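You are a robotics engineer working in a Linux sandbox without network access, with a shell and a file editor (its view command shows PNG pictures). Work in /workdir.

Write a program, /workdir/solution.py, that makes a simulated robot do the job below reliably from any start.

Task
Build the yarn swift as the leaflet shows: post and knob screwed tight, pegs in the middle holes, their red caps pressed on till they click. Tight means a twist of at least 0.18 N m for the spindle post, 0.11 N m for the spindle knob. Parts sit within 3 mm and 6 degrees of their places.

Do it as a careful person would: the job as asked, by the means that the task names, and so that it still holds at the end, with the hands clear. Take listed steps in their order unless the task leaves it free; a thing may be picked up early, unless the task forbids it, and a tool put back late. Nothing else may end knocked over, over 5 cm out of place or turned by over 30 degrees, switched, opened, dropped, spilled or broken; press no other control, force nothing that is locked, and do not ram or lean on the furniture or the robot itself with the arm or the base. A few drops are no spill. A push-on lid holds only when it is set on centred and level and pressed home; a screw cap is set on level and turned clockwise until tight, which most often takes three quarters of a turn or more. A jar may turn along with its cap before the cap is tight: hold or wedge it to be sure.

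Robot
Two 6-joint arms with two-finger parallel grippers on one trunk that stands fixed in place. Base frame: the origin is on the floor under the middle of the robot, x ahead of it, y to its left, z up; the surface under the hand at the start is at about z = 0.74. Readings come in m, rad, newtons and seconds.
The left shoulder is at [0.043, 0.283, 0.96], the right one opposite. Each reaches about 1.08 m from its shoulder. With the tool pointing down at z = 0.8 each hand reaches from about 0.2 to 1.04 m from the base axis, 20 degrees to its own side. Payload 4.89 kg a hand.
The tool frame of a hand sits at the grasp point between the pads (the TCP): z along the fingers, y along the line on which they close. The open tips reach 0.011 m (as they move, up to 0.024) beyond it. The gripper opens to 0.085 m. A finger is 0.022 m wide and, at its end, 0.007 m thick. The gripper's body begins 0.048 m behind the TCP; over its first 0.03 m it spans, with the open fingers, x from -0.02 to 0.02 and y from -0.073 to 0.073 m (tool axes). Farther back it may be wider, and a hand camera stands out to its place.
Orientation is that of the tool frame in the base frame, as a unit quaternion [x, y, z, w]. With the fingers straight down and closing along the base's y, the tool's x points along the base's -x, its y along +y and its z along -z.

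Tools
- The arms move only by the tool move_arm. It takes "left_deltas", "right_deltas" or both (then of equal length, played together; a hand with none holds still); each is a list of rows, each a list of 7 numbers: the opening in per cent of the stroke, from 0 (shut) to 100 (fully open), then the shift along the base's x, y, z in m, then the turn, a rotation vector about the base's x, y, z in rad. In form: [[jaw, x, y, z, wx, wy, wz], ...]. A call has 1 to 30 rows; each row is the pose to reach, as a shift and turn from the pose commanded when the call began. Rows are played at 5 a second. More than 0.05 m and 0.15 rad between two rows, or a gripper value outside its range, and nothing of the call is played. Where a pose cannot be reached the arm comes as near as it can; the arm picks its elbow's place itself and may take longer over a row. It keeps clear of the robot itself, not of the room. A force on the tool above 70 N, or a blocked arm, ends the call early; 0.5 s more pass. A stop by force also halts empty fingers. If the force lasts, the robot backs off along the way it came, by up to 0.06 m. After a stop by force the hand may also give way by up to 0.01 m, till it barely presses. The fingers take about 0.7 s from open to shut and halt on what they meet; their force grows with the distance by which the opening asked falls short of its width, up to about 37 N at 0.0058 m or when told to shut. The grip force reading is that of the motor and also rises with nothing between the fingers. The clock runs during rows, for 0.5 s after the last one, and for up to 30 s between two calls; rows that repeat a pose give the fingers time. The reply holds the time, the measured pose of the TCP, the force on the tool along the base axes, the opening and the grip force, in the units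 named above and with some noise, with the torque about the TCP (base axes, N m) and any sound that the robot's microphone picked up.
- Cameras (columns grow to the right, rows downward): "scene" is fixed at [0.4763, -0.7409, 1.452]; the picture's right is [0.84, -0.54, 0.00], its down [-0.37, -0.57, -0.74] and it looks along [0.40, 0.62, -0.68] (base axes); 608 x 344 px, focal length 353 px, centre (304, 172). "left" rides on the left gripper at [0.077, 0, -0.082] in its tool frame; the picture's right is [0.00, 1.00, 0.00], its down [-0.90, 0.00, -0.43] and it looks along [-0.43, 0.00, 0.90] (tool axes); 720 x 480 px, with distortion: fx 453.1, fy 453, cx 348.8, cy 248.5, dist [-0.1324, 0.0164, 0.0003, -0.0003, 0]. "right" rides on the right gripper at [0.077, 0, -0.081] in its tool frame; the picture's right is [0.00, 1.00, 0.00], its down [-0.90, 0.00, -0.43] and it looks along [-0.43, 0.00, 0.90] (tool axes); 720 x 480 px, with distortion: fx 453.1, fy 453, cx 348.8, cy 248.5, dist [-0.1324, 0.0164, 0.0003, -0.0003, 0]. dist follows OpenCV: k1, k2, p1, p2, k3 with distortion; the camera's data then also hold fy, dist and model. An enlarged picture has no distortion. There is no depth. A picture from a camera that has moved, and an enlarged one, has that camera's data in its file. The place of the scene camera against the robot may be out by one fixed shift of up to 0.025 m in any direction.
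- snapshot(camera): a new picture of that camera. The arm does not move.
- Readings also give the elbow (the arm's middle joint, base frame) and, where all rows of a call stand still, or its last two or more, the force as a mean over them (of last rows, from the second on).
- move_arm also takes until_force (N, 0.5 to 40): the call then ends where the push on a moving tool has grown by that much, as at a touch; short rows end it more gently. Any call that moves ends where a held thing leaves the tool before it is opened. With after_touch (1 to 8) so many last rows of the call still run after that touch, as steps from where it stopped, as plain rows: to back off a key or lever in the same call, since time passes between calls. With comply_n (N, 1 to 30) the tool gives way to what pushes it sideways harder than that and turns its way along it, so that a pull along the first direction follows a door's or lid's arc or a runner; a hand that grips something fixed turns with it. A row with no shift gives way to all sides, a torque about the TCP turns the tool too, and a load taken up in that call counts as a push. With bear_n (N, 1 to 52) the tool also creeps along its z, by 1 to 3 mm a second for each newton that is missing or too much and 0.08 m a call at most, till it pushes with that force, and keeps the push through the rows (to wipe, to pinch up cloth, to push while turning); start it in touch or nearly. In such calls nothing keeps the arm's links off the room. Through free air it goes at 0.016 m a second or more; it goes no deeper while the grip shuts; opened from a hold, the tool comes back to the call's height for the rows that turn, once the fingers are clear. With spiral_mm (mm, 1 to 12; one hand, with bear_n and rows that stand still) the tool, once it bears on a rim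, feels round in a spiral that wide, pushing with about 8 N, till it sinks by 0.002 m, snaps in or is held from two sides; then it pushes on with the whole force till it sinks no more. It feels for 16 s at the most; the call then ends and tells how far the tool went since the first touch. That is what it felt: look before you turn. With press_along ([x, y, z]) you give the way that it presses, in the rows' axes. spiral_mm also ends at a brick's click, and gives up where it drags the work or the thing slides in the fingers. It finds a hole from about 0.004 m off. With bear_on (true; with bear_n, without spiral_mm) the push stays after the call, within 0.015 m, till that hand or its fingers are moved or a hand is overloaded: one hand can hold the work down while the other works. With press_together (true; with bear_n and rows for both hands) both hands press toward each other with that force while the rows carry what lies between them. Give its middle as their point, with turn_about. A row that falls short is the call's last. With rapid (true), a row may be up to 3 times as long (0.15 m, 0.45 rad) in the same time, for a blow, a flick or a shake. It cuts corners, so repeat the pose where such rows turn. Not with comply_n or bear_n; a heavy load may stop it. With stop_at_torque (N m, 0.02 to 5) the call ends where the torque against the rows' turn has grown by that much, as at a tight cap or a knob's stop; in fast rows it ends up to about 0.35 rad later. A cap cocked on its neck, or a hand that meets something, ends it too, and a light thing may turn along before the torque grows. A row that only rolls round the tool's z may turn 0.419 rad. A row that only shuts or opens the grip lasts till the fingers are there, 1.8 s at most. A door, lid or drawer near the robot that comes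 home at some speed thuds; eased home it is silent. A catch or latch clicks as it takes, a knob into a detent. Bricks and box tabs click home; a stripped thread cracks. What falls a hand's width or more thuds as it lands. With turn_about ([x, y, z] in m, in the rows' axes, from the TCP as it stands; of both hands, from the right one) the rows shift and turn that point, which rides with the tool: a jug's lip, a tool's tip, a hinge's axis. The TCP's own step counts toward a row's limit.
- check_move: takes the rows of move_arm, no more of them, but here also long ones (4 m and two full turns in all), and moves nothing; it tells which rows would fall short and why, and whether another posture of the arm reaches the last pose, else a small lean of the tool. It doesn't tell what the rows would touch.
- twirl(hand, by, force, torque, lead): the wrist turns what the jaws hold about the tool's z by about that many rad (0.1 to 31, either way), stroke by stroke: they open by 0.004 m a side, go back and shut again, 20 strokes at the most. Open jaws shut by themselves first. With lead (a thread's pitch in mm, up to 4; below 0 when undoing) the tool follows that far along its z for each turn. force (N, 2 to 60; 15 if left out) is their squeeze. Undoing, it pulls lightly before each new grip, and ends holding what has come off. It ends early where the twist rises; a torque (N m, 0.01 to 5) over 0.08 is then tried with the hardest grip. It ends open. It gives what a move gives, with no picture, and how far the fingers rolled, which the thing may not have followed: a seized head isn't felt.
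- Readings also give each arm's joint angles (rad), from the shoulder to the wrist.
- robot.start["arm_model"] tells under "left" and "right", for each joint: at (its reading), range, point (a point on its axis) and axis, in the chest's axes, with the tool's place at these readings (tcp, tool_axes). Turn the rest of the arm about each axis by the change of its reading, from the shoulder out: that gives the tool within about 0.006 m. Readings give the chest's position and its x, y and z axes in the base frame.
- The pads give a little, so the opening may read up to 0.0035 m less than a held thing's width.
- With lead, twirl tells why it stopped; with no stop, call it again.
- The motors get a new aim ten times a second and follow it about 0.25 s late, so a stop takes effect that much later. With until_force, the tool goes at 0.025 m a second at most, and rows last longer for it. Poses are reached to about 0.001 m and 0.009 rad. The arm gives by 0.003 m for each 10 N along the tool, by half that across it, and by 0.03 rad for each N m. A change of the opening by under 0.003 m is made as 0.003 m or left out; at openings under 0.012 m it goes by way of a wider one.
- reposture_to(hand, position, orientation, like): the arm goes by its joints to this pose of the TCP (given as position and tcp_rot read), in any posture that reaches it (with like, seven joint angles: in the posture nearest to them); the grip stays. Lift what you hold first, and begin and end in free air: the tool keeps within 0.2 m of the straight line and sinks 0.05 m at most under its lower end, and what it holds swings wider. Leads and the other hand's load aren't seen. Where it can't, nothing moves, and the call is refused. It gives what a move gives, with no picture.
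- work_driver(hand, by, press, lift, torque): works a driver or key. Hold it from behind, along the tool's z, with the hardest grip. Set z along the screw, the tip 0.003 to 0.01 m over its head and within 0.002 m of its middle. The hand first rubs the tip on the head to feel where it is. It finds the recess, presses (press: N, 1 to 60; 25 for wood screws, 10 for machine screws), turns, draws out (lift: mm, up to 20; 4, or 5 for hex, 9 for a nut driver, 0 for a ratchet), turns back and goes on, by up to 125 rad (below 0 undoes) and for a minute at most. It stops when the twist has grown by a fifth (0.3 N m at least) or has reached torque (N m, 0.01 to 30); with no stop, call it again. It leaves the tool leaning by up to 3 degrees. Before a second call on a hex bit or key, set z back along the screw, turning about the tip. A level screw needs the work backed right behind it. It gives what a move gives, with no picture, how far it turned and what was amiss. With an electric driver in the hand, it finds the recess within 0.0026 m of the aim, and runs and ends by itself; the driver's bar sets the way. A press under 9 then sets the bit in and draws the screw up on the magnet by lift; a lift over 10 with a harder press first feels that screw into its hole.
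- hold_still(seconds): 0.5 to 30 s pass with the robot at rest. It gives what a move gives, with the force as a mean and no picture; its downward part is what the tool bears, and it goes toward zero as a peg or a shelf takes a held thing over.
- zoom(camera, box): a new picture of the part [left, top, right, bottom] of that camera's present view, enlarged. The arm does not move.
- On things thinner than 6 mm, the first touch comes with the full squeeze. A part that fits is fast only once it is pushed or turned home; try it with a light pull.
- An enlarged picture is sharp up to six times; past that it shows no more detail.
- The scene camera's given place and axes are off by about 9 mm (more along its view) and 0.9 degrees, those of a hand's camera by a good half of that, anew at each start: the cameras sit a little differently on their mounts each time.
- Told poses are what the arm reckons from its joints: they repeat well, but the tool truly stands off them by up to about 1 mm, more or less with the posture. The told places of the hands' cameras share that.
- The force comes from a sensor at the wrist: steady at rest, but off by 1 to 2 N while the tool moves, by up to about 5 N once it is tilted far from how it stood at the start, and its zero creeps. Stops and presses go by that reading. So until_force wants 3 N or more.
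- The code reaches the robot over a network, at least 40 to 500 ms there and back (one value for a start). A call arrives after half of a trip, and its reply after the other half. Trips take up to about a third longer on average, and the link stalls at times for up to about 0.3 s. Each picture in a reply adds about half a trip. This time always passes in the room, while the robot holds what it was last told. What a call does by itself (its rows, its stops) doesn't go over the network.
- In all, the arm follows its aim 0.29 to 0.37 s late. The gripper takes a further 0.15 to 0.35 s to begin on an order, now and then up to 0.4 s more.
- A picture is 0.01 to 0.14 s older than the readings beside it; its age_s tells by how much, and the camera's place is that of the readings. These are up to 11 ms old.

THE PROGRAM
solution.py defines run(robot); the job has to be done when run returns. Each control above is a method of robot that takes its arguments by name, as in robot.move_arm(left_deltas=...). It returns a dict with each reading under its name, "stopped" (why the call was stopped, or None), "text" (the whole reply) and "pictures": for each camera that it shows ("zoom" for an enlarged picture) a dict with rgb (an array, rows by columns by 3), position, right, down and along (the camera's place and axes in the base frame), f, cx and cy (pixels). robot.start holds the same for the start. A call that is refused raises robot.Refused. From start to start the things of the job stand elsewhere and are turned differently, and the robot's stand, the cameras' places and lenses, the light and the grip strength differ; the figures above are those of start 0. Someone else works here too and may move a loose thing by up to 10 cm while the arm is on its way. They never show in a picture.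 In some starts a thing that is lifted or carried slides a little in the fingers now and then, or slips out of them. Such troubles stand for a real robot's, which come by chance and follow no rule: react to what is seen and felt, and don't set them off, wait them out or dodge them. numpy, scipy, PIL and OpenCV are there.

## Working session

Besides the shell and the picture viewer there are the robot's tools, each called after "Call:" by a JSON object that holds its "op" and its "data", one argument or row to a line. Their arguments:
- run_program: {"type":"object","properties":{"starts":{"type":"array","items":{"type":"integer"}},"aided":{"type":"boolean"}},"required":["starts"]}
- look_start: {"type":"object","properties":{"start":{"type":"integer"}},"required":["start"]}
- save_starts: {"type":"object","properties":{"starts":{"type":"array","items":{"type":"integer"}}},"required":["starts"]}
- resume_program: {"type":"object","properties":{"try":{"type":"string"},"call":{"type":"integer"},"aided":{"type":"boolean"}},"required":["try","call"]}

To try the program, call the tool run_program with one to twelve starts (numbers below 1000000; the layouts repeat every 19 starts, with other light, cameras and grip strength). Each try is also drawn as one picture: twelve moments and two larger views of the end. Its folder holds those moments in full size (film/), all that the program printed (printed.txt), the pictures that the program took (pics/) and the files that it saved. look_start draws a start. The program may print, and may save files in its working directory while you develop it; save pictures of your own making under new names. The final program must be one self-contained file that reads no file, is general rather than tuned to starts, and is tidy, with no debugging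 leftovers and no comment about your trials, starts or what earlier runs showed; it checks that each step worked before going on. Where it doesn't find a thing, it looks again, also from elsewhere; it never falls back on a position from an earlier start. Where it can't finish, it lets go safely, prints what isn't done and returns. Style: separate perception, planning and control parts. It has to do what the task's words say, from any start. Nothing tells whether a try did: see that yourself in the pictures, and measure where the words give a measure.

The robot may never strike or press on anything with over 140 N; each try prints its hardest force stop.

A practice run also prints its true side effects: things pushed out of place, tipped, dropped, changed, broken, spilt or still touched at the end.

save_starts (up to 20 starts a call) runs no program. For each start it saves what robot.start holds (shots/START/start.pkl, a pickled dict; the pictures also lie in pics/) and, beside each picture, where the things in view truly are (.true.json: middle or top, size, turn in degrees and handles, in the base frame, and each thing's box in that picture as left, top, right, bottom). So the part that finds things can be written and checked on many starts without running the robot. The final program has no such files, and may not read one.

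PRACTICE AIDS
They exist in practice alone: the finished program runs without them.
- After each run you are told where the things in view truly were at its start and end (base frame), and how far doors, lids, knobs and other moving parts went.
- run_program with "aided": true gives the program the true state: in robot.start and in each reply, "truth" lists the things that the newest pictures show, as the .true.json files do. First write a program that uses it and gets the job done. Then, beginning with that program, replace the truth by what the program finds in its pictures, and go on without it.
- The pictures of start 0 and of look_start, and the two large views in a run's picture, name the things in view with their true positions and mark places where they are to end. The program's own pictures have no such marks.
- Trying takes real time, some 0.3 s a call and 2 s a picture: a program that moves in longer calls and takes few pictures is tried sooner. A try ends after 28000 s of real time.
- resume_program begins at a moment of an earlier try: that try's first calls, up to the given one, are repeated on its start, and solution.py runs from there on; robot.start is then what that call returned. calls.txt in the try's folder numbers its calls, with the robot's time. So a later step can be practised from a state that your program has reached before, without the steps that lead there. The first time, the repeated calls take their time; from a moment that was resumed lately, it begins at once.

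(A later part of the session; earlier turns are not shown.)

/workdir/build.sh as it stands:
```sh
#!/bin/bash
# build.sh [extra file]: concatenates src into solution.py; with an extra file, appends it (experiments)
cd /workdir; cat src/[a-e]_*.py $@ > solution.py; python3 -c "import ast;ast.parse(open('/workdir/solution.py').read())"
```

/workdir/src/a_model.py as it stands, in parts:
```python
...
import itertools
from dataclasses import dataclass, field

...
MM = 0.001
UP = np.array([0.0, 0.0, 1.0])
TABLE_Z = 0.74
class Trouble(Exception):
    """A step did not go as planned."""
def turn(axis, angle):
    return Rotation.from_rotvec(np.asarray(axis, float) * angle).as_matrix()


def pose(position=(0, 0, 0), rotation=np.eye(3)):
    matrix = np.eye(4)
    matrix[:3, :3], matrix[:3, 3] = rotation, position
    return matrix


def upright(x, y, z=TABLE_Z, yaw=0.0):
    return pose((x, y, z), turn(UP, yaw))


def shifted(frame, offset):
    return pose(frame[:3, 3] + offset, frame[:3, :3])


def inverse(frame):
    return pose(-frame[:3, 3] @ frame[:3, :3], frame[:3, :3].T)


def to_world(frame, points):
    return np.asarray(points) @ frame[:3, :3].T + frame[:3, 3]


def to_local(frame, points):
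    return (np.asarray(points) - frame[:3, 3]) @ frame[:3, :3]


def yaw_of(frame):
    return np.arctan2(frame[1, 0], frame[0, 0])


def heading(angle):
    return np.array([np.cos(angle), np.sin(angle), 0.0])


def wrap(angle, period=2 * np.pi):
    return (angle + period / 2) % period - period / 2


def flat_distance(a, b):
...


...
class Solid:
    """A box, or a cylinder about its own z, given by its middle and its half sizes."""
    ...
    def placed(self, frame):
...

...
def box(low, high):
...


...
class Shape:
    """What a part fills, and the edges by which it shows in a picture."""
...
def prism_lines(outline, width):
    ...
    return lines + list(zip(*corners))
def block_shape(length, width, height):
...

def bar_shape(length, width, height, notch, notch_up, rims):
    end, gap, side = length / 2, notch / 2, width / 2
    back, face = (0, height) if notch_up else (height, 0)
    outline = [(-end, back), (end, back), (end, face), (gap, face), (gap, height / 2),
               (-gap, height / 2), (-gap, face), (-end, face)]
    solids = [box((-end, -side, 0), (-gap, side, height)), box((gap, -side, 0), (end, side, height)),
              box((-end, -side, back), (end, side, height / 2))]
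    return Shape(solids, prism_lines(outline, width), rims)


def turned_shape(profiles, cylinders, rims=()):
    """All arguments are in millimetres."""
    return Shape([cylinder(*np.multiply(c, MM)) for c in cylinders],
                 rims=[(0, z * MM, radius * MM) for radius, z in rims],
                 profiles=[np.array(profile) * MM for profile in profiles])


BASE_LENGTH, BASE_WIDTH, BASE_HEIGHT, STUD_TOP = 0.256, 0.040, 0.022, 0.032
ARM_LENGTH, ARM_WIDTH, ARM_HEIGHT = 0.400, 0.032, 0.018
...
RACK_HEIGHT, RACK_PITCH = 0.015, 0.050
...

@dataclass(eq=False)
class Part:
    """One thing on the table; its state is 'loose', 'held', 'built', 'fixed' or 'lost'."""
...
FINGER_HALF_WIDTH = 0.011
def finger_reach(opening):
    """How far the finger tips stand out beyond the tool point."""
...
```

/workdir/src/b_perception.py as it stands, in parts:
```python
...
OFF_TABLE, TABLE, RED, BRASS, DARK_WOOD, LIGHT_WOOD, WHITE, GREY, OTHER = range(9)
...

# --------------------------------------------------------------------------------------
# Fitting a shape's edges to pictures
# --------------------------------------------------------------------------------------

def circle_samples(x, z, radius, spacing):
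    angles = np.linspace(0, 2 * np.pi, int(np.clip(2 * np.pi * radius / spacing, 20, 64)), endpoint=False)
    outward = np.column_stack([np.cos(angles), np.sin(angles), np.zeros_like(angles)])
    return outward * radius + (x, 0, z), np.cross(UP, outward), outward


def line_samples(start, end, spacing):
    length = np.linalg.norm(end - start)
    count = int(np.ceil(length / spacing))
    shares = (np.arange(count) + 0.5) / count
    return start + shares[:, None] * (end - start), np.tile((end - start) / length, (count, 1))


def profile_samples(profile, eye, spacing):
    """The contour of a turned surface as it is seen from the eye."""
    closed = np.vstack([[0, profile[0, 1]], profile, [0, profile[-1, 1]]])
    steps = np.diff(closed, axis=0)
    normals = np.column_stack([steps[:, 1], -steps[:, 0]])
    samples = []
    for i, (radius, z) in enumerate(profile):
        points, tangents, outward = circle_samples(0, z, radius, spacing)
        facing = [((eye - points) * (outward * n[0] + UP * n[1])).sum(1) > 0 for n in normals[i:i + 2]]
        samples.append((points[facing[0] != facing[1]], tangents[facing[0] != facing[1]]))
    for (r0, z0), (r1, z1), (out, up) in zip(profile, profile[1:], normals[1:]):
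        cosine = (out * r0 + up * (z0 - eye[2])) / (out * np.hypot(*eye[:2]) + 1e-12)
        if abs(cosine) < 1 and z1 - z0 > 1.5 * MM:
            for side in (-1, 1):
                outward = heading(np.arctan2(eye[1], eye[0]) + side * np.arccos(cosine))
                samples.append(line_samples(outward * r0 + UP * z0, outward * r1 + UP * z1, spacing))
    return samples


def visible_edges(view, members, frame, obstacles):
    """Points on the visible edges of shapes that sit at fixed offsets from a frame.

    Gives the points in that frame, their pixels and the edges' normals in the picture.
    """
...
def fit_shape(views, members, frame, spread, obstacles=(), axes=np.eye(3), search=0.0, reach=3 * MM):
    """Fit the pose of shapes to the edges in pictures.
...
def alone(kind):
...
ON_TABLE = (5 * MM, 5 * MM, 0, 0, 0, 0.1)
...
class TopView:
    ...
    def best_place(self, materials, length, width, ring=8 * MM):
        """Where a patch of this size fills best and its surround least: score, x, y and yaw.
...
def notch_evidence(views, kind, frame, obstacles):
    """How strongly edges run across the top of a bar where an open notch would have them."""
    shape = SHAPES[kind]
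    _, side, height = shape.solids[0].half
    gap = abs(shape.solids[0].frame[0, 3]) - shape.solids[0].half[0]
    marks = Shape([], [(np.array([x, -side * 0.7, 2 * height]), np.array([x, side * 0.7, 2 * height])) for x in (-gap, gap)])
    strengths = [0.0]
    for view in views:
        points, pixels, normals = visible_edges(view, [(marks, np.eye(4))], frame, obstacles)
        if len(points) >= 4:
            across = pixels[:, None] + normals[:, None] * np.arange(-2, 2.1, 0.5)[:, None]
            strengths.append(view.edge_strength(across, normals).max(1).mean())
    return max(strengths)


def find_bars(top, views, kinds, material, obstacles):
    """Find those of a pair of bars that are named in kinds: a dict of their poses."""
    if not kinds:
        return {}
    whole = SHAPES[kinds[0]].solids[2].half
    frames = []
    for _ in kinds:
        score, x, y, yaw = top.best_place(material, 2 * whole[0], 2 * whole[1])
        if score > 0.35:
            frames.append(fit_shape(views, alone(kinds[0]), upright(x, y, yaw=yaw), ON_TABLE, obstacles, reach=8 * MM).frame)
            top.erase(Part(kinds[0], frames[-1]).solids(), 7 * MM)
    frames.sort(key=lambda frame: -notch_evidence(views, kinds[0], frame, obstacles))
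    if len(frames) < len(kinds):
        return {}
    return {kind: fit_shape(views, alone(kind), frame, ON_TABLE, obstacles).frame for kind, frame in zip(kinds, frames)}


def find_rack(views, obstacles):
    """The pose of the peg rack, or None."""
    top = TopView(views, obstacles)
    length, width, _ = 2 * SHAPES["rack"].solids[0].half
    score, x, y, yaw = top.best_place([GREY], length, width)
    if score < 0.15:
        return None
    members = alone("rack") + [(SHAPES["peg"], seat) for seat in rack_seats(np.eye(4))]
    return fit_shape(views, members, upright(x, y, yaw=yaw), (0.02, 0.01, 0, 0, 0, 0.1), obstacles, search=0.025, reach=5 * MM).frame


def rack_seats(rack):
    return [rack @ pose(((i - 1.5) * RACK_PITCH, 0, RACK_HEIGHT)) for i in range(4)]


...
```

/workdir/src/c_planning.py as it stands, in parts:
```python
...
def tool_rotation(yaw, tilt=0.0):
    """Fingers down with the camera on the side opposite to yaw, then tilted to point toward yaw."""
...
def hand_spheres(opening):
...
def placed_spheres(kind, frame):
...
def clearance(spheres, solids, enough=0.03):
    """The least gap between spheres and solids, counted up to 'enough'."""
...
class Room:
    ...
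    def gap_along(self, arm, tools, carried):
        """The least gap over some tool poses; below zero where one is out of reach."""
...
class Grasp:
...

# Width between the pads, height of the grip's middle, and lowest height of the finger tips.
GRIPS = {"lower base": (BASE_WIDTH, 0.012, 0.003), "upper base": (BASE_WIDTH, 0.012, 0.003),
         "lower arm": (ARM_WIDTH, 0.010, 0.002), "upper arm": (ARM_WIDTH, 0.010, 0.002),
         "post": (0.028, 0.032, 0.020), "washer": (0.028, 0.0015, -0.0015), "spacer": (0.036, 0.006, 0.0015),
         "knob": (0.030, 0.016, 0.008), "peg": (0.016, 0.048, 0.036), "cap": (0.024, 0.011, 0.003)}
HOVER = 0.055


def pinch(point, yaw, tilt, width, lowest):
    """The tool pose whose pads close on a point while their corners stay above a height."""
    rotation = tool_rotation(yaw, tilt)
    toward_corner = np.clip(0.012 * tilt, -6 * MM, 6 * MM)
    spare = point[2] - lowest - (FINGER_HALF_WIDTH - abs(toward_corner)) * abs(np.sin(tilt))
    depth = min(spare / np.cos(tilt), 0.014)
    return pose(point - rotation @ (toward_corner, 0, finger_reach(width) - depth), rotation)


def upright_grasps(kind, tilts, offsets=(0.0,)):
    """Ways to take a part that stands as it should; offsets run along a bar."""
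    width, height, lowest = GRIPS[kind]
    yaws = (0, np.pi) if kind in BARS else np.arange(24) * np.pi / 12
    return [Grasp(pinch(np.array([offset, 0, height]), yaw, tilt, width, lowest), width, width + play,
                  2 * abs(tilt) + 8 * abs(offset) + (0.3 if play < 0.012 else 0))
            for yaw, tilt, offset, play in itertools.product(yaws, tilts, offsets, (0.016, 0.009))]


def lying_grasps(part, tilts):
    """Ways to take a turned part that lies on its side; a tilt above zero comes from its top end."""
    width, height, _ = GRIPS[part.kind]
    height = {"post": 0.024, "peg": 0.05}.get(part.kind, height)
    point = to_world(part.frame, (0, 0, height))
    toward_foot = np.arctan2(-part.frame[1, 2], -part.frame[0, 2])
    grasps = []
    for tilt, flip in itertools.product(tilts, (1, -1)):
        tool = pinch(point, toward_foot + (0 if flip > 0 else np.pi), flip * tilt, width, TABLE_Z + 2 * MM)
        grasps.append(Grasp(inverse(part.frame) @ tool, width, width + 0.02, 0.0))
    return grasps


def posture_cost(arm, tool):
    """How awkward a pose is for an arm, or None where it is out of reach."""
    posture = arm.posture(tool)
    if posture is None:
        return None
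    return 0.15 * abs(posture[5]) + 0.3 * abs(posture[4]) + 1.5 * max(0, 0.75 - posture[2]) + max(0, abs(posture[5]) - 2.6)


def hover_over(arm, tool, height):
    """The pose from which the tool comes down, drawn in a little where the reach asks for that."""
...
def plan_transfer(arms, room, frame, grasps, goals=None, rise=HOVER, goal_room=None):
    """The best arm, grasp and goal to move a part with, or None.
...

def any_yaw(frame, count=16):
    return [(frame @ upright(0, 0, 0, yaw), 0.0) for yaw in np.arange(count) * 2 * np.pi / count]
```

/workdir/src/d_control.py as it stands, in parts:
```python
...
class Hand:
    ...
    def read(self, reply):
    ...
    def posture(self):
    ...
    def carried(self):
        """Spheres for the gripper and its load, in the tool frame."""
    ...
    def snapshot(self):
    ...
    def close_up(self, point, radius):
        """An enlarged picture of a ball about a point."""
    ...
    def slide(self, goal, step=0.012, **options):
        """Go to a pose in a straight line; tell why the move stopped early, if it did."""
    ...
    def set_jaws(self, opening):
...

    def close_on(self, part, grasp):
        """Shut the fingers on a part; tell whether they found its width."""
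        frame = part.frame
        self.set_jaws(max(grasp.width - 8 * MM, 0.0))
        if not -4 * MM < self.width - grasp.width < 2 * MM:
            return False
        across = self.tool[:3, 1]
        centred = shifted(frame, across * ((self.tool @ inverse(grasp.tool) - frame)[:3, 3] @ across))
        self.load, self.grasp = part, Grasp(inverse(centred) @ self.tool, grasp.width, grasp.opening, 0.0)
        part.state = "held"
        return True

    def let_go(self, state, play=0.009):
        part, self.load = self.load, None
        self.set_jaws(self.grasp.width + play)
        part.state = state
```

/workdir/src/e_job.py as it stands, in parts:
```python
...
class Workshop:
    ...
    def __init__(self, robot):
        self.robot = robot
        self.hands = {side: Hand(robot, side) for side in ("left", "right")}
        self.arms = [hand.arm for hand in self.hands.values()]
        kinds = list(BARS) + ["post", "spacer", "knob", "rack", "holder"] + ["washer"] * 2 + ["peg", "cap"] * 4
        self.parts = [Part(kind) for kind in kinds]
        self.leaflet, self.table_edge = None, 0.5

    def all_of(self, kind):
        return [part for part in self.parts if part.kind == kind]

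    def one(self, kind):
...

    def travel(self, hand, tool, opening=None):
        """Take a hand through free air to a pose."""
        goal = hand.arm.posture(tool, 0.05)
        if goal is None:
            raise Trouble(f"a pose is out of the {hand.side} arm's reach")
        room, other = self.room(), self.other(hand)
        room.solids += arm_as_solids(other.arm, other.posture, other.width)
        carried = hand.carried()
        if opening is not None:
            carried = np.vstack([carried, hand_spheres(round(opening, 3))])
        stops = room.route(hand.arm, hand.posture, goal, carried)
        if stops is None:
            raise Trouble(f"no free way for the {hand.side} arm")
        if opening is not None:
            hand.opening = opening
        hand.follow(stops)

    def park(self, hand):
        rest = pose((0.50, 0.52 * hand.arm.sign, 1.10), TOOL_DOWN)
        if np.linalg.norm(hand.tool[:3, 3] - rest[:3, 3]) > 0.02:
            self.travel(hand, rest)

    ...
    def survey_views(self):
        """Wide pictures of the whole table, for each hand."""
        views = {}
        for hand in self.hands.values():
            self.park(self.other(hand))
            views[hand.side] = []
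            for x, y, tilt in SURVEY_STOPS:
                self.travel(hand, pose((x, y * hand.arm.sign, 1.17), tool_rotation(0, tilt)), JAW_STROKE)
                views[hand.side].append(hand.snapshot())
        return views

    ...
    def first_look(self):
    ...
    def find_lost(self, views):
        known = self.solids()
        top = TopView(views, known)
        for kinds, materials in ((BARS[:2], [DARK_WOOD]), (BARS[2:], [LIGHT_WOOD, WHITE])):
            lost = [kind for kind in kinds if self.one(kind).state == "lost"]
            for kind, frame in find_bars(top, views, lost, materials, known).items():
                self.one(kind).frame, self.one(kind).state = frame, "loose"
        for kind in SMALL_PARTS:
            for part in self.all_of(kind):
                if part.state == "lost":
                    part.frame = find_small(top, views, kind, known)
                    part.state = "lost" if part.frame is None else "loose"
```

View /tmp/a.png

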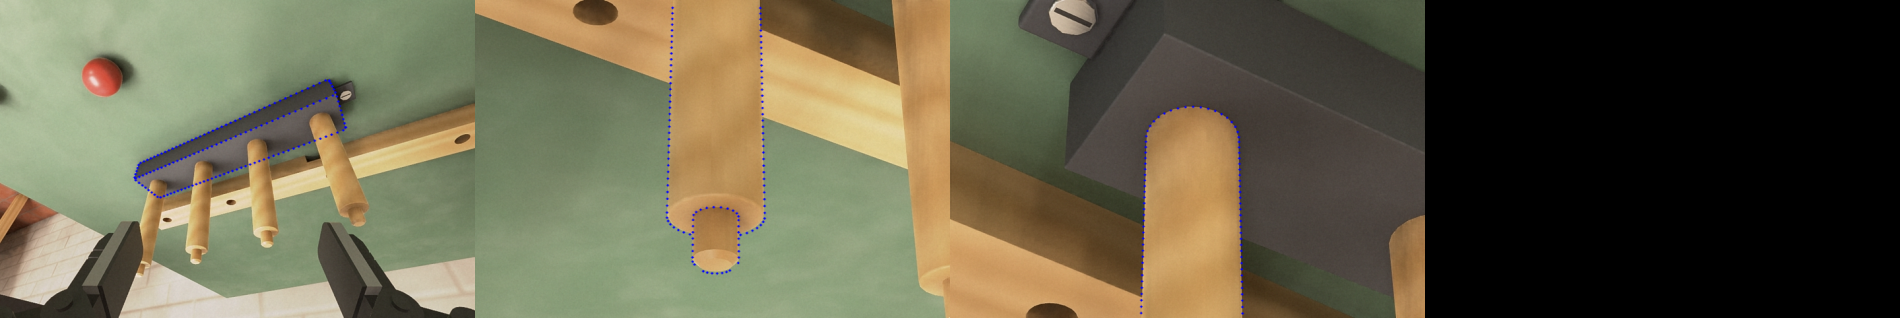

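```bash
cd /workdir && python3 - <<'E'
s=open('src/a_model.py').read()
old=s[s.index("def bar_shape"):s.index("def turned_shape")]
s=s.replace(old,'''def bar_shape(size, notch_up, rims):
    length, width, height, notch = size
    end, gap, side = length / 2, notch / 2, width / 2
    back, face = (0, height) if notch_up else (height, 0)
    outline = [(-end, back), (end, back), (end, face), (gap, face), (gap, height / 2),
               (-gap, height / 2), (-gap, face), (-end, face)]
    solids = [box((-end, -side, 0), (-gap, side, height)), box((gap, -side, 0), (end, side, height)),
              box((-end, -side, back), (end, side, height / 2))]
    return Shape(solids, prism_lines(outline, width), rims)


''')
old=s[s.index("BASE_LENGTH, BASE_WIDTH"):s.index("@dataclass(eq=False)\nclass Part")]
s=s.replace(old,'''def joined(turned, other):
    return Shape(turned.solids + other.solids, other.lines, other.rims, turned.profiles)


BASE_SIZE = BASE_LENGTH, BASE_WIDTH, BASE_HEIGHT, BASE_NOTCH = 0.260, 0.040, 0.022, 0.0412
ARM_SIZE = ARM_LENGTH, ARM_WIDTH, ARM_HEIGHT, ARM_NOTCH = 0.400, 0.032, 0.018, 0.0328
BARS = {"lower base": BASE_SIZE, "upper base": BASE_SIZE, "lower arm": ARM_SIZE, "upper arm": ARM_SIZE}
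PEG_HOLES = (0.10, 0.14, 0.18)
RACK_SIZE, RACK_PITCH = (0.180, 0.034, 0.020), 0.050
HOLDER_SEAT = 0.015

ARM_HOLES = [(side * x, ARM_HEIGHT, 5 * MM) for side in (-1, 1) for x in PEG_HOLES]
STUD = turned_shape([[(3, 11), (3, 31), (2, 32)]], [(3, 11, 32)])
SHAPES = {
    "lower base": joined(STUD, bar_shape(BASE_SIZE, True, [])),
    "upper base": bar_shape(BASE_SIZE, False, [(0, BASE_HEIGHT, 3.5 * MM)]),
    "lower arm": bar_shape(ARM_SIZE, True, ARM_HOLES + [(0, ARM_HEIGHT / 2, 4.4 * MM)]),
    "upper arm": bar_shape(ARM_SIZE, False, ARM_HOLES + [(0, ARM_HEIGHT, 4.4 * MM)]),
    "post": turned_shape([[(14, 0), (14, 39.3), (13.3, 40)], [(4, 40), (4, 75.5)], [(3, 75.5), (3, 84.2), (2.2, 85)]],
                         [(14, 0, 40), (4, 40, 75.5), (3, 75.5, 85)]),
    "washer": turned_shape([[(13.5, 0), (14, 0.5), (14, 2.5), (13.5, 3)]], [(14, 0, 3)], [(5.0, 3)]),
    "spacer": turned_shape([[(17.5, 0), (18, 0.5), (18, 9.5), (17.5, 10)]], [(18, 0, 10)], [(4.4, 10)]),
    "knob": turned_shape([[(9, 0), (9, 8)], [(14.3, 8), (15, 10), (15, 20.3), (13, 24)]], [(9, 0, 8), (15, 8, 24)]),
    "peg": turned_shape([[(4.7, -12), (4.7, 0)], [(7.5, 0), (7.5, 75)], [(3.5, 75), (3.5, 82), (2.5, 83)]],
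                        [(4.7, -12, 0), (7.5, 0, 75), (3.5, 75, 83)]),
    "cap": turned_shape([[(8.9, 0), (11.4, 4), (11.9, 8), (11.8, 12), (10.3, 16), (6.7, 19), (3.3, 20.8), (0.1, 21.5)]],
                        [(12, 0, 21.5)]),
    "rack": block_shape(*RACK_SIZE),
    "holder": block_shape(0.10, 0.034, 0.006),
}


@dataclass(eq=False)
class Seat:
    """Where a part belongs in the swift."""
    kind: str
    place: np.ndarray       # in the frame of the base, or of the arms for what turns with them
    entry: float            # how far above that place the part first meets the swift
    turns: bool = False
    part: "Part" = None


HOLE_PLACES = [PEG_HOLES[1] * heading(i * np.pi / 2) for i in range(4)]


def leaflet_steps():
    """The steps of the leaflet in their order; a step is a list of seats for one kind of part."""
    def on_axis(kind, z, entry, yaw=0.0, turns=False):
        return [Seat(kind, upright(0, 0, z * MM, yaw), entry * MM, turns)]

    def on_arms(kind, z, entry):
        return [Seat(kind, pose(hole + UP * z * MM), entry * MM, True) for hole in HOLE_PLACES]

    return [on_axis("lower base", 0, 0), on_axis("upper base", 0, 22, np.pi / 2), on_axis("post", 22, 10),
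            on_axis("washer", 62, 45), on_axis("spacer", 65, 42),
            on_axis("lower arm", 75, 32, 0, True), on_axis("upper arm", 75, 23, np.pi / 2, True),
            on_axis("washer", 93, 14), on_axis("knob", 97.5, 9.5), on_arms("peg", 93, 12), on_arms("cap", 168, 8)]


''')
open('src/a_model.py','w').write(s)

s=open('src/b_perception.py').read()
s=s.replace('''    shape = SHAPES[kind]
    _, side, height = shape.solids[0].half
    gap = abs(shape.solids[0].frame[0, 3]) - shape.solids[0].half[0]
    marks = Shape([], [(np.array([x, -side * 0.7, 2 * height]), np.array([x, side * 0.7, 2 * height])) for x in (-gap, gap)])
''','''    _, width, height, notch = BARS[kind]
    marks = Shape([], [(np.array([x, -width / 3, height]), np.array([x, width / 3, height]))
                       for x in (-notch / 2, notch / 2)])
''')
s=s.replace("    whole = SHAPES[kinds[0]].solids[2].half\n","").replace("top.best_place(material, 2 * whole[0], 2 * whole[1])","top.best_place(material, *BARS[kinds[0]][:2])")
s=s.replace('''    length, width, _ = 2 * SHAPES["rack"].solids[0].half
    score, x, y, yaw = top.best_place([GREY], length, width)''','''    score, x, y, yaw = top.best_place([GREY], *RACK_SIZE[:2])''')
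s=s.replace("0, RACK_HEIGHT))","0, RACK_SIZE[2]))")
open('src/b_perception.py','w').write(s)

s=open('src/c_planning.py').read()
old=s[s.index("# Width between the pads"):s.index("def posture_cost")]
s=s.replace(old,'''# Width between the pads, height of the grip's middle, and lowest height of the finger tips.
GRIPS = {"lower base": (BASE_WIDTH, 0.012, 0.003), "upper base": (BASE_WIDTH, 0.012, 0.003),
         "lower arm": (ARM_WIDTH, 0.010, 0.002), "upper arm": (ARM_WIDTH, 0.010, 0.002),
         "post": (0.028, 0.032, 0.020), "washer": (0.028, 0.0015, -0.0015), "spacer": (0.036, 0.006, 0.0015),
         "knob": (0.030, 0.016, 0.008), "peg": (0.015, 0.048, 0.036), "cap": (0.024, 0.010, 0.003)}
HOVER = 0.055


def pinch(point, yaw, tilt, width, lowest):
    """The tool pose whose pads close on a point while their corners stay above a height."""
    rotation = tool_rotation(yaw, tilt)
    toward_corner = np.clip(0.012 * tilt, -6 * MM, 6 * MM)
    spare = point[2] - lowest - (FINGER_HALF_WIDTH - abs(toward_corner)) * abs(np.sin(tilt))
    depth = min(spare / np.cos(tilt), 0.014)
    return pose(point - rotation @ (toward_corner, 0, finger_reach(width) - depth), rotation)


def fits_hand(kind, grasp):
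    solids = [solid.placed(inverse(grasp.tool)) for solid in SHAPES[kind].solids]
    return clearance(hand_spheres(round(grasp.width + 0.009, 3)), solids) > 3 * MM


@functools.lru_cache(maxsize=None)
def upright_grasps(kind, tilts, offsets=(0.0,)):
    """Ways to take a part that stands as it should; offsets put a bar's middle toward the camera."""
    width, height, lowest = GRIPS[kind]
    grasps = []
    for tilt, offset, play in itertools.product(tilts, offsets, (0.016, 0.009)):
        cost = 2 * abs(tilt) + 12 * abs(offset) + (0.4 if offset < 0 else 0) + (0.3 if play < 0.012 else 0)
        grasp = Grasp(pinch(np.array([offset, 0, height]), 0, tilt, width, lowest), width, width + play, cost)
        if fits_hand(kind, grasp):
            grasps += [Grasp(frame @ grasp.tool, width, width + play, cost) for frame in twins(kind, np.eye(4))]
    return grasps


def lying_grasps(part, tilts):
    """Ways to take a turned part that lies on its side; a tilt above zero comes from its top end."""
    width, height, _ = GRIPS[part.kind]
    height = {"post": 0.024, "peg": 0.05}.get(part.kind, height)
    point = to_world(part.frame, (0, 0, height))
    toward_foot = np.arctan2(-part.frame[1, 2], -part.frame[0, 2])
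    grasps = []
    for tilt, flip in itertools.product(tilts, (1, -1)):
        tool = pinch(point, toward_foot + (0 if flip > 0 else np.pi), flip * tilt, width, TABLE_Z + 2 * MM)
        grasps.append(Grasp(inverse(part.frame) @ tool, width, width + 0.02, 0.0))
    return [grasp for grasp in grasps if fits_hand(part.kind, grasp)]


def twins(kind, frame, count=24):
    """Poses in which a part looks the same as in the given one."""
    count = 2 if kind in BARS else count
    return [frame @ upright(0, 0, 0, yaw) for yaw in np.arange(count) * 2 * np.pi / count]


''')
old=s[s.index("def any_yaw"):]
s=s.replace(old,'''# --------------------------------------------------------------------------------------
# Where to build, and where to put things by
# --------------------------------------------------------------------------------------

def seat_spheres(seats, site):
    return np.vstack([placed_spheres(seat.kind, site @ seat.place) for seat in seats])


def seat_solids(seats, site):
    return [solid for seat in seats for solid in Part(seat.kind, site @ seat.place).solids()]


def stretch(arm, point):
    """How far a point lies beyond the arm's easy reach with the fingers down."""
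    return max(0.0, np.linalg.norm(point[:2] - arm.shoulder[:2]) - 0.86)


def choose_site(arms, seats, fixed, loose, table_edge):
    """The pose of the swift: in easy reach, clear of what is fixed, with few parts in the way."""
    bars = [seat for seat in seats if seat.kind in BARS]
    peg_arm = min(arms, key=lambda arm: np.linalg.norm(arm.shoulder - fixed[-1].frame[:3, 3]))
    best = (np.inf, None)
    for x, y, yaw in itertools.product(np.arange(0.11, 0.2, 0.015) + table_edge, np.arange(-0.12, 0.11, 0.02),
                                       np.radians([30, 45, 60, 120, 135, 150])):
        site = upright(x, y, yaw=yaw)
        base = seat_spheres(bars[:2], site)
        cost = 12 * sum(stretch(arm, site[:3, 3]) for arm in arms)
        cost += 12 * max(stretch(peg_arm, hole) for hole in to_world(site, HOLE_PLACES))
        if cost < best[0] and base[:, 0].min() > table_edge + 0.01:
            cost += 40 * (0.07 - clearance(seat_spheres(bars, site), fixed, 0.07))
            cost += 0.25 * sum(clearance(base, part.solids()) < 0.025 for part in loose)
            best = min(best, (cost, site), key=lambda option: option[0])
    return best[1]


def free_spots(kind, poses_at, origin, arms, solids, table_edge, count=10):
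    """Good places to put a part by, with their costs; poses_at gives its poses for an x and y."""
    spots = []
    for x, y in itertools.product(np.arange(table_edge + 0.04, 0.96, 0.03), np.arange(-0.66, 0.7, 0.03)):
        reach = min(stretch(arm, np.array([x, y])) for arm in arms)
        if reach < 0.02:
            spots += [(2 * np.hypot(x - origin[0], y - origin[1]) + 30 * reach, frame) for frame in poses_at(x, y)]
    best = []
    for cost, frame in sorted(spots, key=lambda spot: spot[0]):
        if len(best) >= count and cost > best[count - 1][1]:
            break
        spheres = placed_spheres(kind, frame)
        if spheres[:, 0].min() > table_edge + 0.015:
            gap = clearance(spheres, solids, 0.06)
            if gap > 0.02:
                best = sorted(best + [(frame, cost + 25 * (0.06 - gap))], key=lambda spot: spot[1])
    return best[:count]
''')
open('src/c_planning.py','w').write(s)

s=open('src/d_control.py').read()
old=s[s.index("    def close_on"):s.index("    def let_go")]
s=s.replace(old,'''    def close_on(self, part, grasp):
        """Shut the fingers on a part; tell whether they found its width."""
        self.set_jaws(max(grasp.width - 8 * MM, 0.0))
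        if not -4 * MM < self.width - grasp.width < 2 * MM:
            return False
        self.load, self.grasp = part, grasp
        self.hold_at(part.frame)
        part.state = "held"
        return True

    def hold_at(self, frame):
        """Take the load to be at a pose, but for what the pads themselves decide."""
        pads = np.array([0, 0, finger_reach(self.grasp.width) - 0.01])
        change = inverse(self.tool) @ frame @ self.grasp.tool
        rotation = turn((0, 1, 0), np.arctan2(change[0, 2], change[2, 2]))
        change = pose(to_world(change, pads) * (1, 0, 1) - rotation @ pads, rotation)
        self.grasp = replace(self.grasp, tool=self.grasp.tool @ inverse(change))
        self.load.frame = self.tool @ inverse(self.grasp.tool)

''')
open('src/d_control.py','w').write(s)
s=open('src/a_model.py').read()
s=s.replace("from dataclasses import dataclass, field","from dataclasses import dataclass, field, replace")
open('src/a_model.py','w').write(s)

s=open('src/e_job.py').read()
s=s.replace("((BARS[:2], [DARK_WOOD]), (BARS[2:], [LIGHT_WOOD, WHITE]))","((list(BARS)[:2], [DARK_WOOD]), (list(BARS)[2:], [LIGHT_WOOD, WHITE]))")
s=s.replace('''        self.leaflet, self.table_edge = None, 0.5
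''','''        self.leaflet, self.table_edge = None, 0.5
        self.steps = leaflet_steps()
        self.seats = [seat for step in self.steps for seat in step]
        self.base = self.rotor = None
''')
s=s.replace('''        room, other = self.room(), self.other(hand)
''','''        room, other = self.room(), self.other(hand)
        self.park(other) if parking else None
''').replace("def travel(self, hand, tool, opening=None):","def travel(self, hand, tool, opening=None, parking=True):").replace("self.travel(hand, rest)","self.travel(hand, rest, parking=False)")
s=s.replace("            self.park(self.other(hand))\n","").replace("        self.park(self.other(hand))\n","")
s+='''
    def load_solids(self, hand):
        return [] if hand.load is None else hand.load.solids()

    def inspect(self, hand, part):
        """Fit a loose part's pose from close by; a part that is not there counts as lost."""
        solids = SHAPES[part.kind].solids
        ends = [solid.frame[2, 3] + side * solid.half[2] for solid in solids for side in (-1, 1)]
        middle = to_world(part.frame, (0, 0, (min(ends) + max(ends)) / 2))
        views = [hand.close_up(middle, max(np.ptp(ends) / 2 + 0.01, 0.035))]
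        if part.kind in BARS:
            views.append(hand.snapshot())
        fit = fit_shape(views, alone(part.kind), part.frame, ON_TABLE, self.solids([part]), search=6 * MM, reach=2 * MM)
        note("inspect", part.kind, (fit.frame - part.frame)[:3, 3] * 1000, fit.support, fit.count)
        if fit.support < 0.45:
            part.state = "lost"
            raise Trouble(f"the {part.kind} is not where it was")
        part.frame = fit.frame

    def inspect_load(self, hand):
        """Look how the load sits between the fingers."""
        part = hand.load
        views = [hand.close_up(to_world(part.frame, (0, 0, GRIPS[part.kind][1])), 0.06 if part.kind in ("peg", "post") else 0.03)]
        if part.kind in BARS:
            views.append(hand.snapshot())
        fit = fit_shape(views, alone(part.kind), part.frame, (3 * MM, 1 * MM, 3 * MM, 0.02, 0.05, 0.02),
                        axes=hand.tool[:3, :3], reach=2 * MM)
        note("in hand", part.kind, (fit.frame - part.frame)[:3, 3] @ hand.tool[:3, :3] * 1000,
             Rotation.from_matrix(fit.frame[:3, :3] @ part.frame[:3, :3].T).as_rotvec() @ hand.tool[:3, :3] * 1000, fit.support, fit.count)

    def place_of(self, seat):
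        return (self.rotor if seat.turns else self.base) @ seat.place

    def built(self, turns):
        return [seat for seat in self.seats if seat.part is not None and seat.turns == turns]

    def move_swift(self, base, rotor):
        self.base, self.rotor = base, rotor
        for seat in self.built(False) + self.built(True):
            seat.part.frame = self.place_of(seat)

    def inspect_swift(self, views, load=()):
        """Fit the base and the arms to pictures."""
        for turns in (False, True):
            seats = self.built(turns)
            if not seats:
                self.move_swift(self.base, self.base)
                continue
            others = self.solids([seat.part for seat in seats]) + list(load)
            frame = self.rotor if turns else self.base
            fit = fit_shape(views, [(SHAPES[seat.kind], seat.place) for seat in seats], frame,
                            (MM, MM, 0, 0, 0, 0.1) if turns else ON_TABLE, others, reach=4 * MM)
            note("swift", turns, (fit.frame - frame)[:3, 3] * 1000, wrap(yaw_of(fit.frame) - yaw_of(frame)), fit.support, fit.count)
            if fit.support > 0.4:
                self.move_swift(*((self.base, fit.frame) if turns else (fit.frame, shifted(self.rotor, (fit.frame - frame)[:3, 3]))))

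    def inspect_seat(self, hand, seat):
        """The pose that the held part has to take, from a close look at what it goes onto."""
        load = self.load_solids(hand)
        self.inspect_swift([hand.snapshot()], load)
        place = self.place_of(seat)
        spread = (2 * MM, 2 * MM, 0, 0, 0, 0)
        if seat.kind == "upper base":
            target, spread = self.one("lower base"), (2 * MM, 2 * MM, 0, 0, 0, 0.002)
        elif seat.kind == "post":
            target = self.one("lower base")
        elif seat.kind == "peg":
            target = min((self.one(k) for k in ("lower arm", "upper arm")), key=lambda arm: abs(to_local(arm.frame, place[:3, 3])[1]))
            spread = (2 * MM, 2 * MM, 2 * MM, 0, 0, 0.01)
        elif seat.kind == "cap":
            target, spread = min(self.all_of("peg"), key=lambda peg: flat_distance(peg.frame, place)), (3 * MM, 3 * MM, MM, 0.02, 0.02, 0)
        else:
            target = self.one("post")
        shape = STUD if seat.kind == "post" else SHAPES[target.kind]
        mouth = place[:3, 3] + UP * (0 if seat.kind == "peg" else seat.entry - 5 * MM)
        view = hand.close_up(mouth, 0.035 if seat.kind == "upper base" else 0.02)
        others = self.solids([target]) + load
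        fit = fit_shape([view], [(shape, inverse(place) @ target.frame)], place, spread, others, search=3 * MM, reach=1.5 * MM)
        note("seat", seat.kind, (fit.frame - place)[:3, 3] * 1000, fit.support, fit.count)
        if fit.support < 0.4:
            raise Trouble(f"the seat of the {seat.kind} is not where it was")
        return pose(fit.frame[:3, 3], place[:3, :3])

    # Handling

    def pick(self, part, transfer):
        """Take a part as planned and lift it."""
        hand, grasp = self.hands[transfer.arm.side], transfer.grasp
        note("pick", part.kind, hand.side, grasp.cost, transfer.cost, part.frame[:3, 3], hand.arm.posture(part.frame @ grasp.tool))
        self.travel(hand, hover_over(hand.arm, part.frame @ grasp.tool, HOVER), grasp.opening)
        self.inspect(hand, part)
        tool = part.frame @ grasp.tool
        hand.slide(hover_over(hand.arm, tool, 0.03))
        stopped = hand.slide(tool, 5 * MM, until_force=8)
        note(" down", stopped, (hand.tool - tool)[:3, 3] * 1000)
        if stopped or not hand.close_on(part, grasp):
            hand.set_jaws(grasp.opening)
            hand.slide(hover_over(hand.arm, tool, HOVER))
            part.state = "lost"
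            raise Trouble(f"the {part.kind} could not be gripped")
        note(" closed", hand.width * 1000, hand.force)
        hand.slide(hover_over(hand.arm, tool, HOVER))
        self.inspect_load(hand)
        return hand

    def lower(self, hand, goal, start, force=4, step=2 * MM):
        """Bring the load down onto a pose from a height; tell how far above it the load ended."""
        hand.slide(shifted(goal @ hand.grasp.tool, UP * start))
        note(" above", (hand.load.frame - goal)[:3, 3] * 1000)
        stopped = hand.slide(shifted(goal @ hand.grasp.tool, -UP * 3 * MM), step, until_force=force)
        note(" lowered", bool(stopped), (hand.load.frame - goal)[:3, 3] * 1000, hand.force, hand.torque)
        return hand.load.frame[2, 3] - goal[2, 3]

    def release(self, hand, state, frame):
        part = hand.load
        hand.let_go(state)
        part.frame = frame
        hand.slide(hover_over(hand.arm, hand.aim, HOVER))

    def set_down(self, hand, goal):
        self.travel(hand, hover_over(hand.arm, goal @ hand.grasp.tool, 0.04))
        self.inspect_load(hand)
        self.lower(hand, goal, 6 * MM)
        self.release(hand, "loose", shifted(goal, (hand.load.frame - goal)[:3, 3] * (1, 1, 0)))


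TILTS = (0.0, 0.15, -0.15, 0.3, -0.3)
WIDE_TILTS = TILTS + (0.45, -0.45, 0.6, -0.6, 0.72)
BAR_OFFSETS = (0.0, 0.038, -0.038, 0.055, -0.055)


class Builder(Workshop):
    """The steps of the leaflet."""

    def grasps_to_seat(self, part):
        if part.frame[2, 2] < 0.9:
            return []
        if part.kind in BARS:
            return upright_grasps(part.kind, TILTS, BAR_OFFSETS[1:])
        return upright_grasps(part.kind, TILTS[:1] if part.kind in ("post", "knob") else TILTS)

    def grasps_to_table(self, part):
        if part.frame[2, 2] < 0.9:
            return lying_grasps(part, (0.6, 0.7, 0.8, 0.9, 1.0))
        return upright_grasps(part.kind, WIDE_TILTS, BAR_OFFSETS if part.kind in BARS else (0.0,))

    def put_by(self, part):
        """Move a part to a free spot, standing as it should."""
        def poses_at(x, y):
            return [upright(x, y, yaw=yaw) for yaw in (np.arange(6) * np.pi / 6 if part.kind in BARS else [0.0])]

        arms = self.arms[1:] if part.kind == "cap" else self.arms
        solids = self.solids([part]) + seat_solids([s for s in self.seats if s.kind in BARS], self.base)
        spots = free_spots(part.kind, poses_at, part.frame[:3, 3], arms, solids, self.table_edge)
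        goals = [(twin, cost) for frame, cost in spots for twin in twins(part.kind, frame)]
        transfer = plan_transfer(self.arms, self.room([part]), part.frame, self.grasps_to_table(part), goals)
        if transfer is None:
            raise Trouble(f"no way to move the {part.kind}")
        self.set_down(self.pick(part, transfer), transfer.goal)

    def lay_base(self, seat):
        part = self.one(seat.kind)
        fixed = [self.leaflet] + [s for p in self.parts if p.kind in ("holder", "washer", "rack", "peg") for s in p.solids()]
        loose = [p for p in self.parts if p.state == "loose" and p is not part]
        if self.base is None:
            self.base = self.rotor = choose_site(self.arms, self.seats, fixed, loose, self.table_edge)
            note("site", self.base[:3, 3], yaw_of(self.base))
        for other in loose:
            if clearance(seat_spheres(self.seats[:2], self.base), other.solids()) < 0.025:
                self.put_by(other)
        goals = [(twin, 0.0) for twin in twins(part.kind, self.base)]
        transfer = plan_transfer(self.arms, self.room([part]), part.frame, self.grasps_to_table(part), goals)
        if transfer is None:
            raise Trouble("no way to lay the lower base")
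        self.set_down(self.pick(part, transfer), transfer.goal)
        seat.part, part.state = part, "built"
        self.move_swift(part.frame, part.frame)

    def plan_step(self, seats):
        """The best loose part, free seat and transfer for a step, or None."""
        options = []
        for part, seat in itertools.product(self.all_of(seats[0].kind), seats):
            if part.state == "loose" and seat.part is None:
                goals = [(twin, 0.0) for twin in twins(part.kind, self.place_of(seat))]
                transfer = plan_transfer(self.arms, self.room([part]), part.frame, self.grasps_to_seat(part), goals, seat.entry + 0.02)
                if transfer is not None:
                    options.append((part, seat, transfer))
        return min(options, key=lambda option: option[2].cost, default=None)

    def bring(self, hand, seat, goal):
        """Take the load over its seat and look at both; give the pose that it has to take."""
        twin = inverse(self.place_of(seat)) @ goal
        tool = shifted(goal @ hand.grasp.tool, UP * (seat.entry + 0.02))
        asides = [(0, 0.06, 0), (0, -0.06, 0)] if seat.kind in BARS else [(-0.03, 0, 0), (-0.015, 0, 0), (0, 0, 0)]
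        room = self.room()
        for aside in asides:
            look = shifted(tool, tool[:3, :3] @ aside * (1, 1, 0))
            if room.gap_along(hand.arm, [look, tool], hand.carried()) > 5 * MM:
                break
        self.travel(hand, look)
        self.inspect_load(hand)
        goal = self.inspect_seat(hand, seat) @ twin
        hand.slide(shifted(goal @ hand.grasp.tool, UP * (seat.entry + 0.02)))
        return goal

    def fit_part(self, seats):
        plan = self.plan_step(seats)
        if plan is None:
            self.put_by(next(part for part in self.all_of(seats[0].kind) if part.state == "loose"))
            return
        part, seat, transfer = plan
        hand = self.pick(part, transfer)
        goal = self.bring(hand, seat, transfer.goal)
        self.seat_part(hand, seat, goal)

    def seat_part(self, hand, seat, goal):
        part = hand.load
        short = self.lower(hand, goal, seat.entry + 4 * MM)
        if short > 1.5 * MM:
            raise Trouble(f"the {part.kind} did not go home")
        seat.part = part
        self.release(hand, "built", self.place_of(seat))

    def advance(self):
        """Do the next thing; tell whether anything was left to do."""
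        for seats in self.steps:
            if any(seat.part is None for seat in seats):
                self.lay_base(seats[0]) if seats[0].kind == "lower base" else self.fit_part(seats)
                return True
        return False
'''
open('src/e_job.py','w').write(s)
E
cat > exp/note.py <<'E'

import pickle, base64, traceback, time, zlib
np.set_printoptions(suppress=True,precision=2,linewidth=200)
class Spy:
    calls=0; t=0
    def __init__(self,robot): self._r=robot; self.start=robot.start; self.Refused=robot.Refused
    def __getattr__(self,name):
        f=getattr(self._r,name)
        def g(**k):
            r=f(**k); Spy.calls+=1; Spy.t=r.get('time_s',Spy.t)
            snd=[l for l in r['text'].split('\n') if 'sound' in l.lower() or 'hear' in l.lower()]
            if snd: note('  SOUND',snd)
            return r
        return g
def note(*a):
    with open('log.txt','a') as f: print(Spy.calls,*[round(float(x),3) if isinstance(x,(float,np.floating)) else x for x in a],file=f)
def save_state(w):
    st=dict(calls=Spy.calls,parts=[(p.frame,p.state) for p in w.parts],seats=[None if s.part is None else w.parts.index(s.part) for s in w.seats],
      leaf=None if w.leaflet is None else (w.leaflet.frame,w.leaflet.half),
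      plain={k:v for k,v in vars(w).items() if isinstance(v,(np.ndarray,float,int,bool,str,type(None)))},
      hands={s:dict(mount=h.mount,aim=h.aim,opening=h.opening,aim_readings=h.aim_readings,first_tool=h.first_tool,
         first_picture={k:(v if k!='rgb' else np.zeros_like(v)) for k,v in h.first_picture.items()},
         load=None if h.load is None else w.parts.index(h.load),grasp=None if h.grasp is None else dict(vars(h.grasp))) for s,h in w.hands.items()})
    open(f'state_{Spy.calls}.z','wb').write(zlib.compress(pickle.dumps(st))); note('STATE')
def load_state(robot,blob):
    st=pickle.loads(zlib.decompress(base64.b64decode(blob))); robot.start.setdefault('pictures',{})
    for s in st['hands']: robot.start['pictures'][s]=st['hands'][s]['first_picture']
    w=Builder(robot); Spy.calls=st['calls']; vars(w).update(st['plain'])
    for p,(f,s) in zip(w.parts,st['parts']): p.frame,p.state=f,s
    for s,i in zip(w.seats,st['seats']): s.part=None if i is None else w.parts[i]
    w.leaflet=None if st['leaf'] is None else Solid(*st['leaf'])
    for s,d in st['hands'].items():
        h=w.hands[s]; vars(h).update(d); h.load=None if d['load'] is None else w.parts[d['load']]; h.grasp=None if d['grasp'] is None else Grasp(**d['grasp'])
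    return w
def begin(robot):
    robot=Spy(robot)
    if 'BLOB' in globals(): return load_state(robot,BLOB)
    w=Builder(robot); w.first_look(); save_state(w); return w
E
cat > exp/go.py <<'E'
def run(robot):
    w=begin(robot)
    try:
        while w.advance(): save_state(w)
    except Trouble as e:
        note('TROUBLE',e); save_state(w); print(e)
E
cat > res.sh <<'E'
#!/bin/bash
# res.sh runfolder call exp.py : builds a solution that resumes from a saved state
cd /workdir; echo "BLOB='$(base64 -w0 runs/$1/state_$2.z)'" > /tmp/blob.py; ./build.sh exp/note.py /tmp/blob.py ${3:-exp/go.py}
E
chmod +x res.sh; ./build.sh exp/note.py exp/go.py
```

```text
(no output)
```

Call:
{"op": "run_program", "data": {
  "starts": [0],
  "aided": true
}}

```text
start 0: the program ran to its end; ended at 281 s after 130 calls; force stops 0; side effects: none; picture: runs/015_start0/film.png
truly, at the start (base frame, m): 
truly, at the end (base frame, m): 
the post is not where it was
```

```bash
cd /workdir && cat runs/015_start0/log.txt; wc -l runs/015_start0/calls.txt; tail -3 runs/015_start0/calls.txt | cut -c1-200
```

```text
34 right [ 4.25  0.1  -8.28  2.83 -2.67  5.28] [array([860.82, 259.29, 754.88]), array([800.65, 259.4 , 754.79])] 0.862
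52 left [ 3.52  4.55 -2.55  1.7   4.54 -0.22] [array([860.6 , 258.6 , 755.05]), array([800.36, 258.63, 755.2 ])] 0.811
52 STATE
52 site [ 0.72 -0.1   0.74] 0.785
52 pick upper base right 0.0 1.21 [0.73 0.01 0.74] [ 0.4   0.94  1.17  0.    0.   -0.92]
57 inspect upper base [-0.38  0.64  0.  ] 0.847 196
59  down None [-0.02 -0.1  -0.56]
60  closed 40.0 [-0.5  0.   0. ]
63 in hand upper base [ 0.33 -0.31  0.04] [ 0.86  1.15 -2.91] 0.955 110
68 in hand upper base [-0.04  0.32 -0.07] [ 0.95  4.38 -3.64] 0.964 110
69  above [ 0.2  -0.19  6.  ]
70  lowered True [-0.   -0.29  0.1 ] [-1.   0.6  1.3] [-0.11 -0.13  0.01]
72 pick cap right 0.0 0.521 [ 0.67 -0.19  0.74] [ 0.16  0.67  1.71  0.    0.   -0.1 ]
74 inspect cap [-0.09  0.81  0.  ] 0.841 82
76  down None [ 0.6  -0.44 -0.01]
77  closed 23.0 [-0.2 -0.4  0.6]
79 in hand cap [-0.19 -0.03 -0.59] [ -1.51 -55.67  -0.09] 0.923 39
81 in hand cap [-0.33 -0.59 -0.31] [ -2.28 -50.07  -0.11] 0.9 40
82  above [-0.16 -0.13  6.  ]
83  lowered True [-0.46  0.17  0.  ] [-0.9  0.5  1. ] [-0.07 -0.11  0.  ]
85 pick lower base left 0.0 0.4 [0.86 0.07 0.74] [-0.26  1.16  0.73  0.    0.    1.2 ]
91 inspect lower base [-0.21 -0.12  0.  ] 0.941 354
93  down None [-0.43 -0.66  0.24]
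94  closed 40.0 [-0.1 -0.3  0.2]
97 in hand lower base [-0.57 -0.3  -0.48] [ -2.19 -10.24   0.52] 0.867 240
101 in hand lower base [ 0.81 -0.2  -1.06] [ -1.84 -12.02   0.51] 0.88 242
102  above [-0.55 -0.36  6.2 ]
103  lowered True [ 0.12 -0.53  0.1 ] [-0.5 -0.2  0.1] [ 0.03 -0.01  0.03]
105 STATE
105 pick upper base right 0.66 0.994 [ 0.63 -0.42  0.74] [-0.33  0.55  1.95  0.    0.    1.24]
110 inspect upper base [ 0.6  -0.36  0.  ] 0.957 186
112  down None [ 0.4  -0.14  0.14]
113  closed 40.0 [-0.7 -0.2  0.5]
116 in hand upper base [ 0.87 -0.14 -0.16] [-4.08  4.74 -6.86] 0.968 125
120 in hand upper base [ 0.09 -0.5  -0.08] [-1.77  3.01 -6.93] 0.897 126
121 swift False [-0.8  -0.11  0.  ] -0.008 0.874 222
122 seat upper base [ 0.04 -0.05  0.  ] 0.93 171
124  above [-0.2  -0.15 25.52]
125  lowered True [ 0.77 -0.12  0.16] [-0.6 -0.3  1.4] [0.19 0.1  0.08]
127 STATE
127 pick post left 0.0 0.366 [0.65 0.33 0.75] [-0.17  0.76  1.58 -0.28  0.54  1.05]
130 inspect post [-0.5  1.   0. ] 0.0 204
130 TROUBLE the post is not where it was
130 STATE
130 runs/015_start0/calls.txt
128 276.9 s move_arm
129 280.6 s move_arm
130 280.9 s zoom
```

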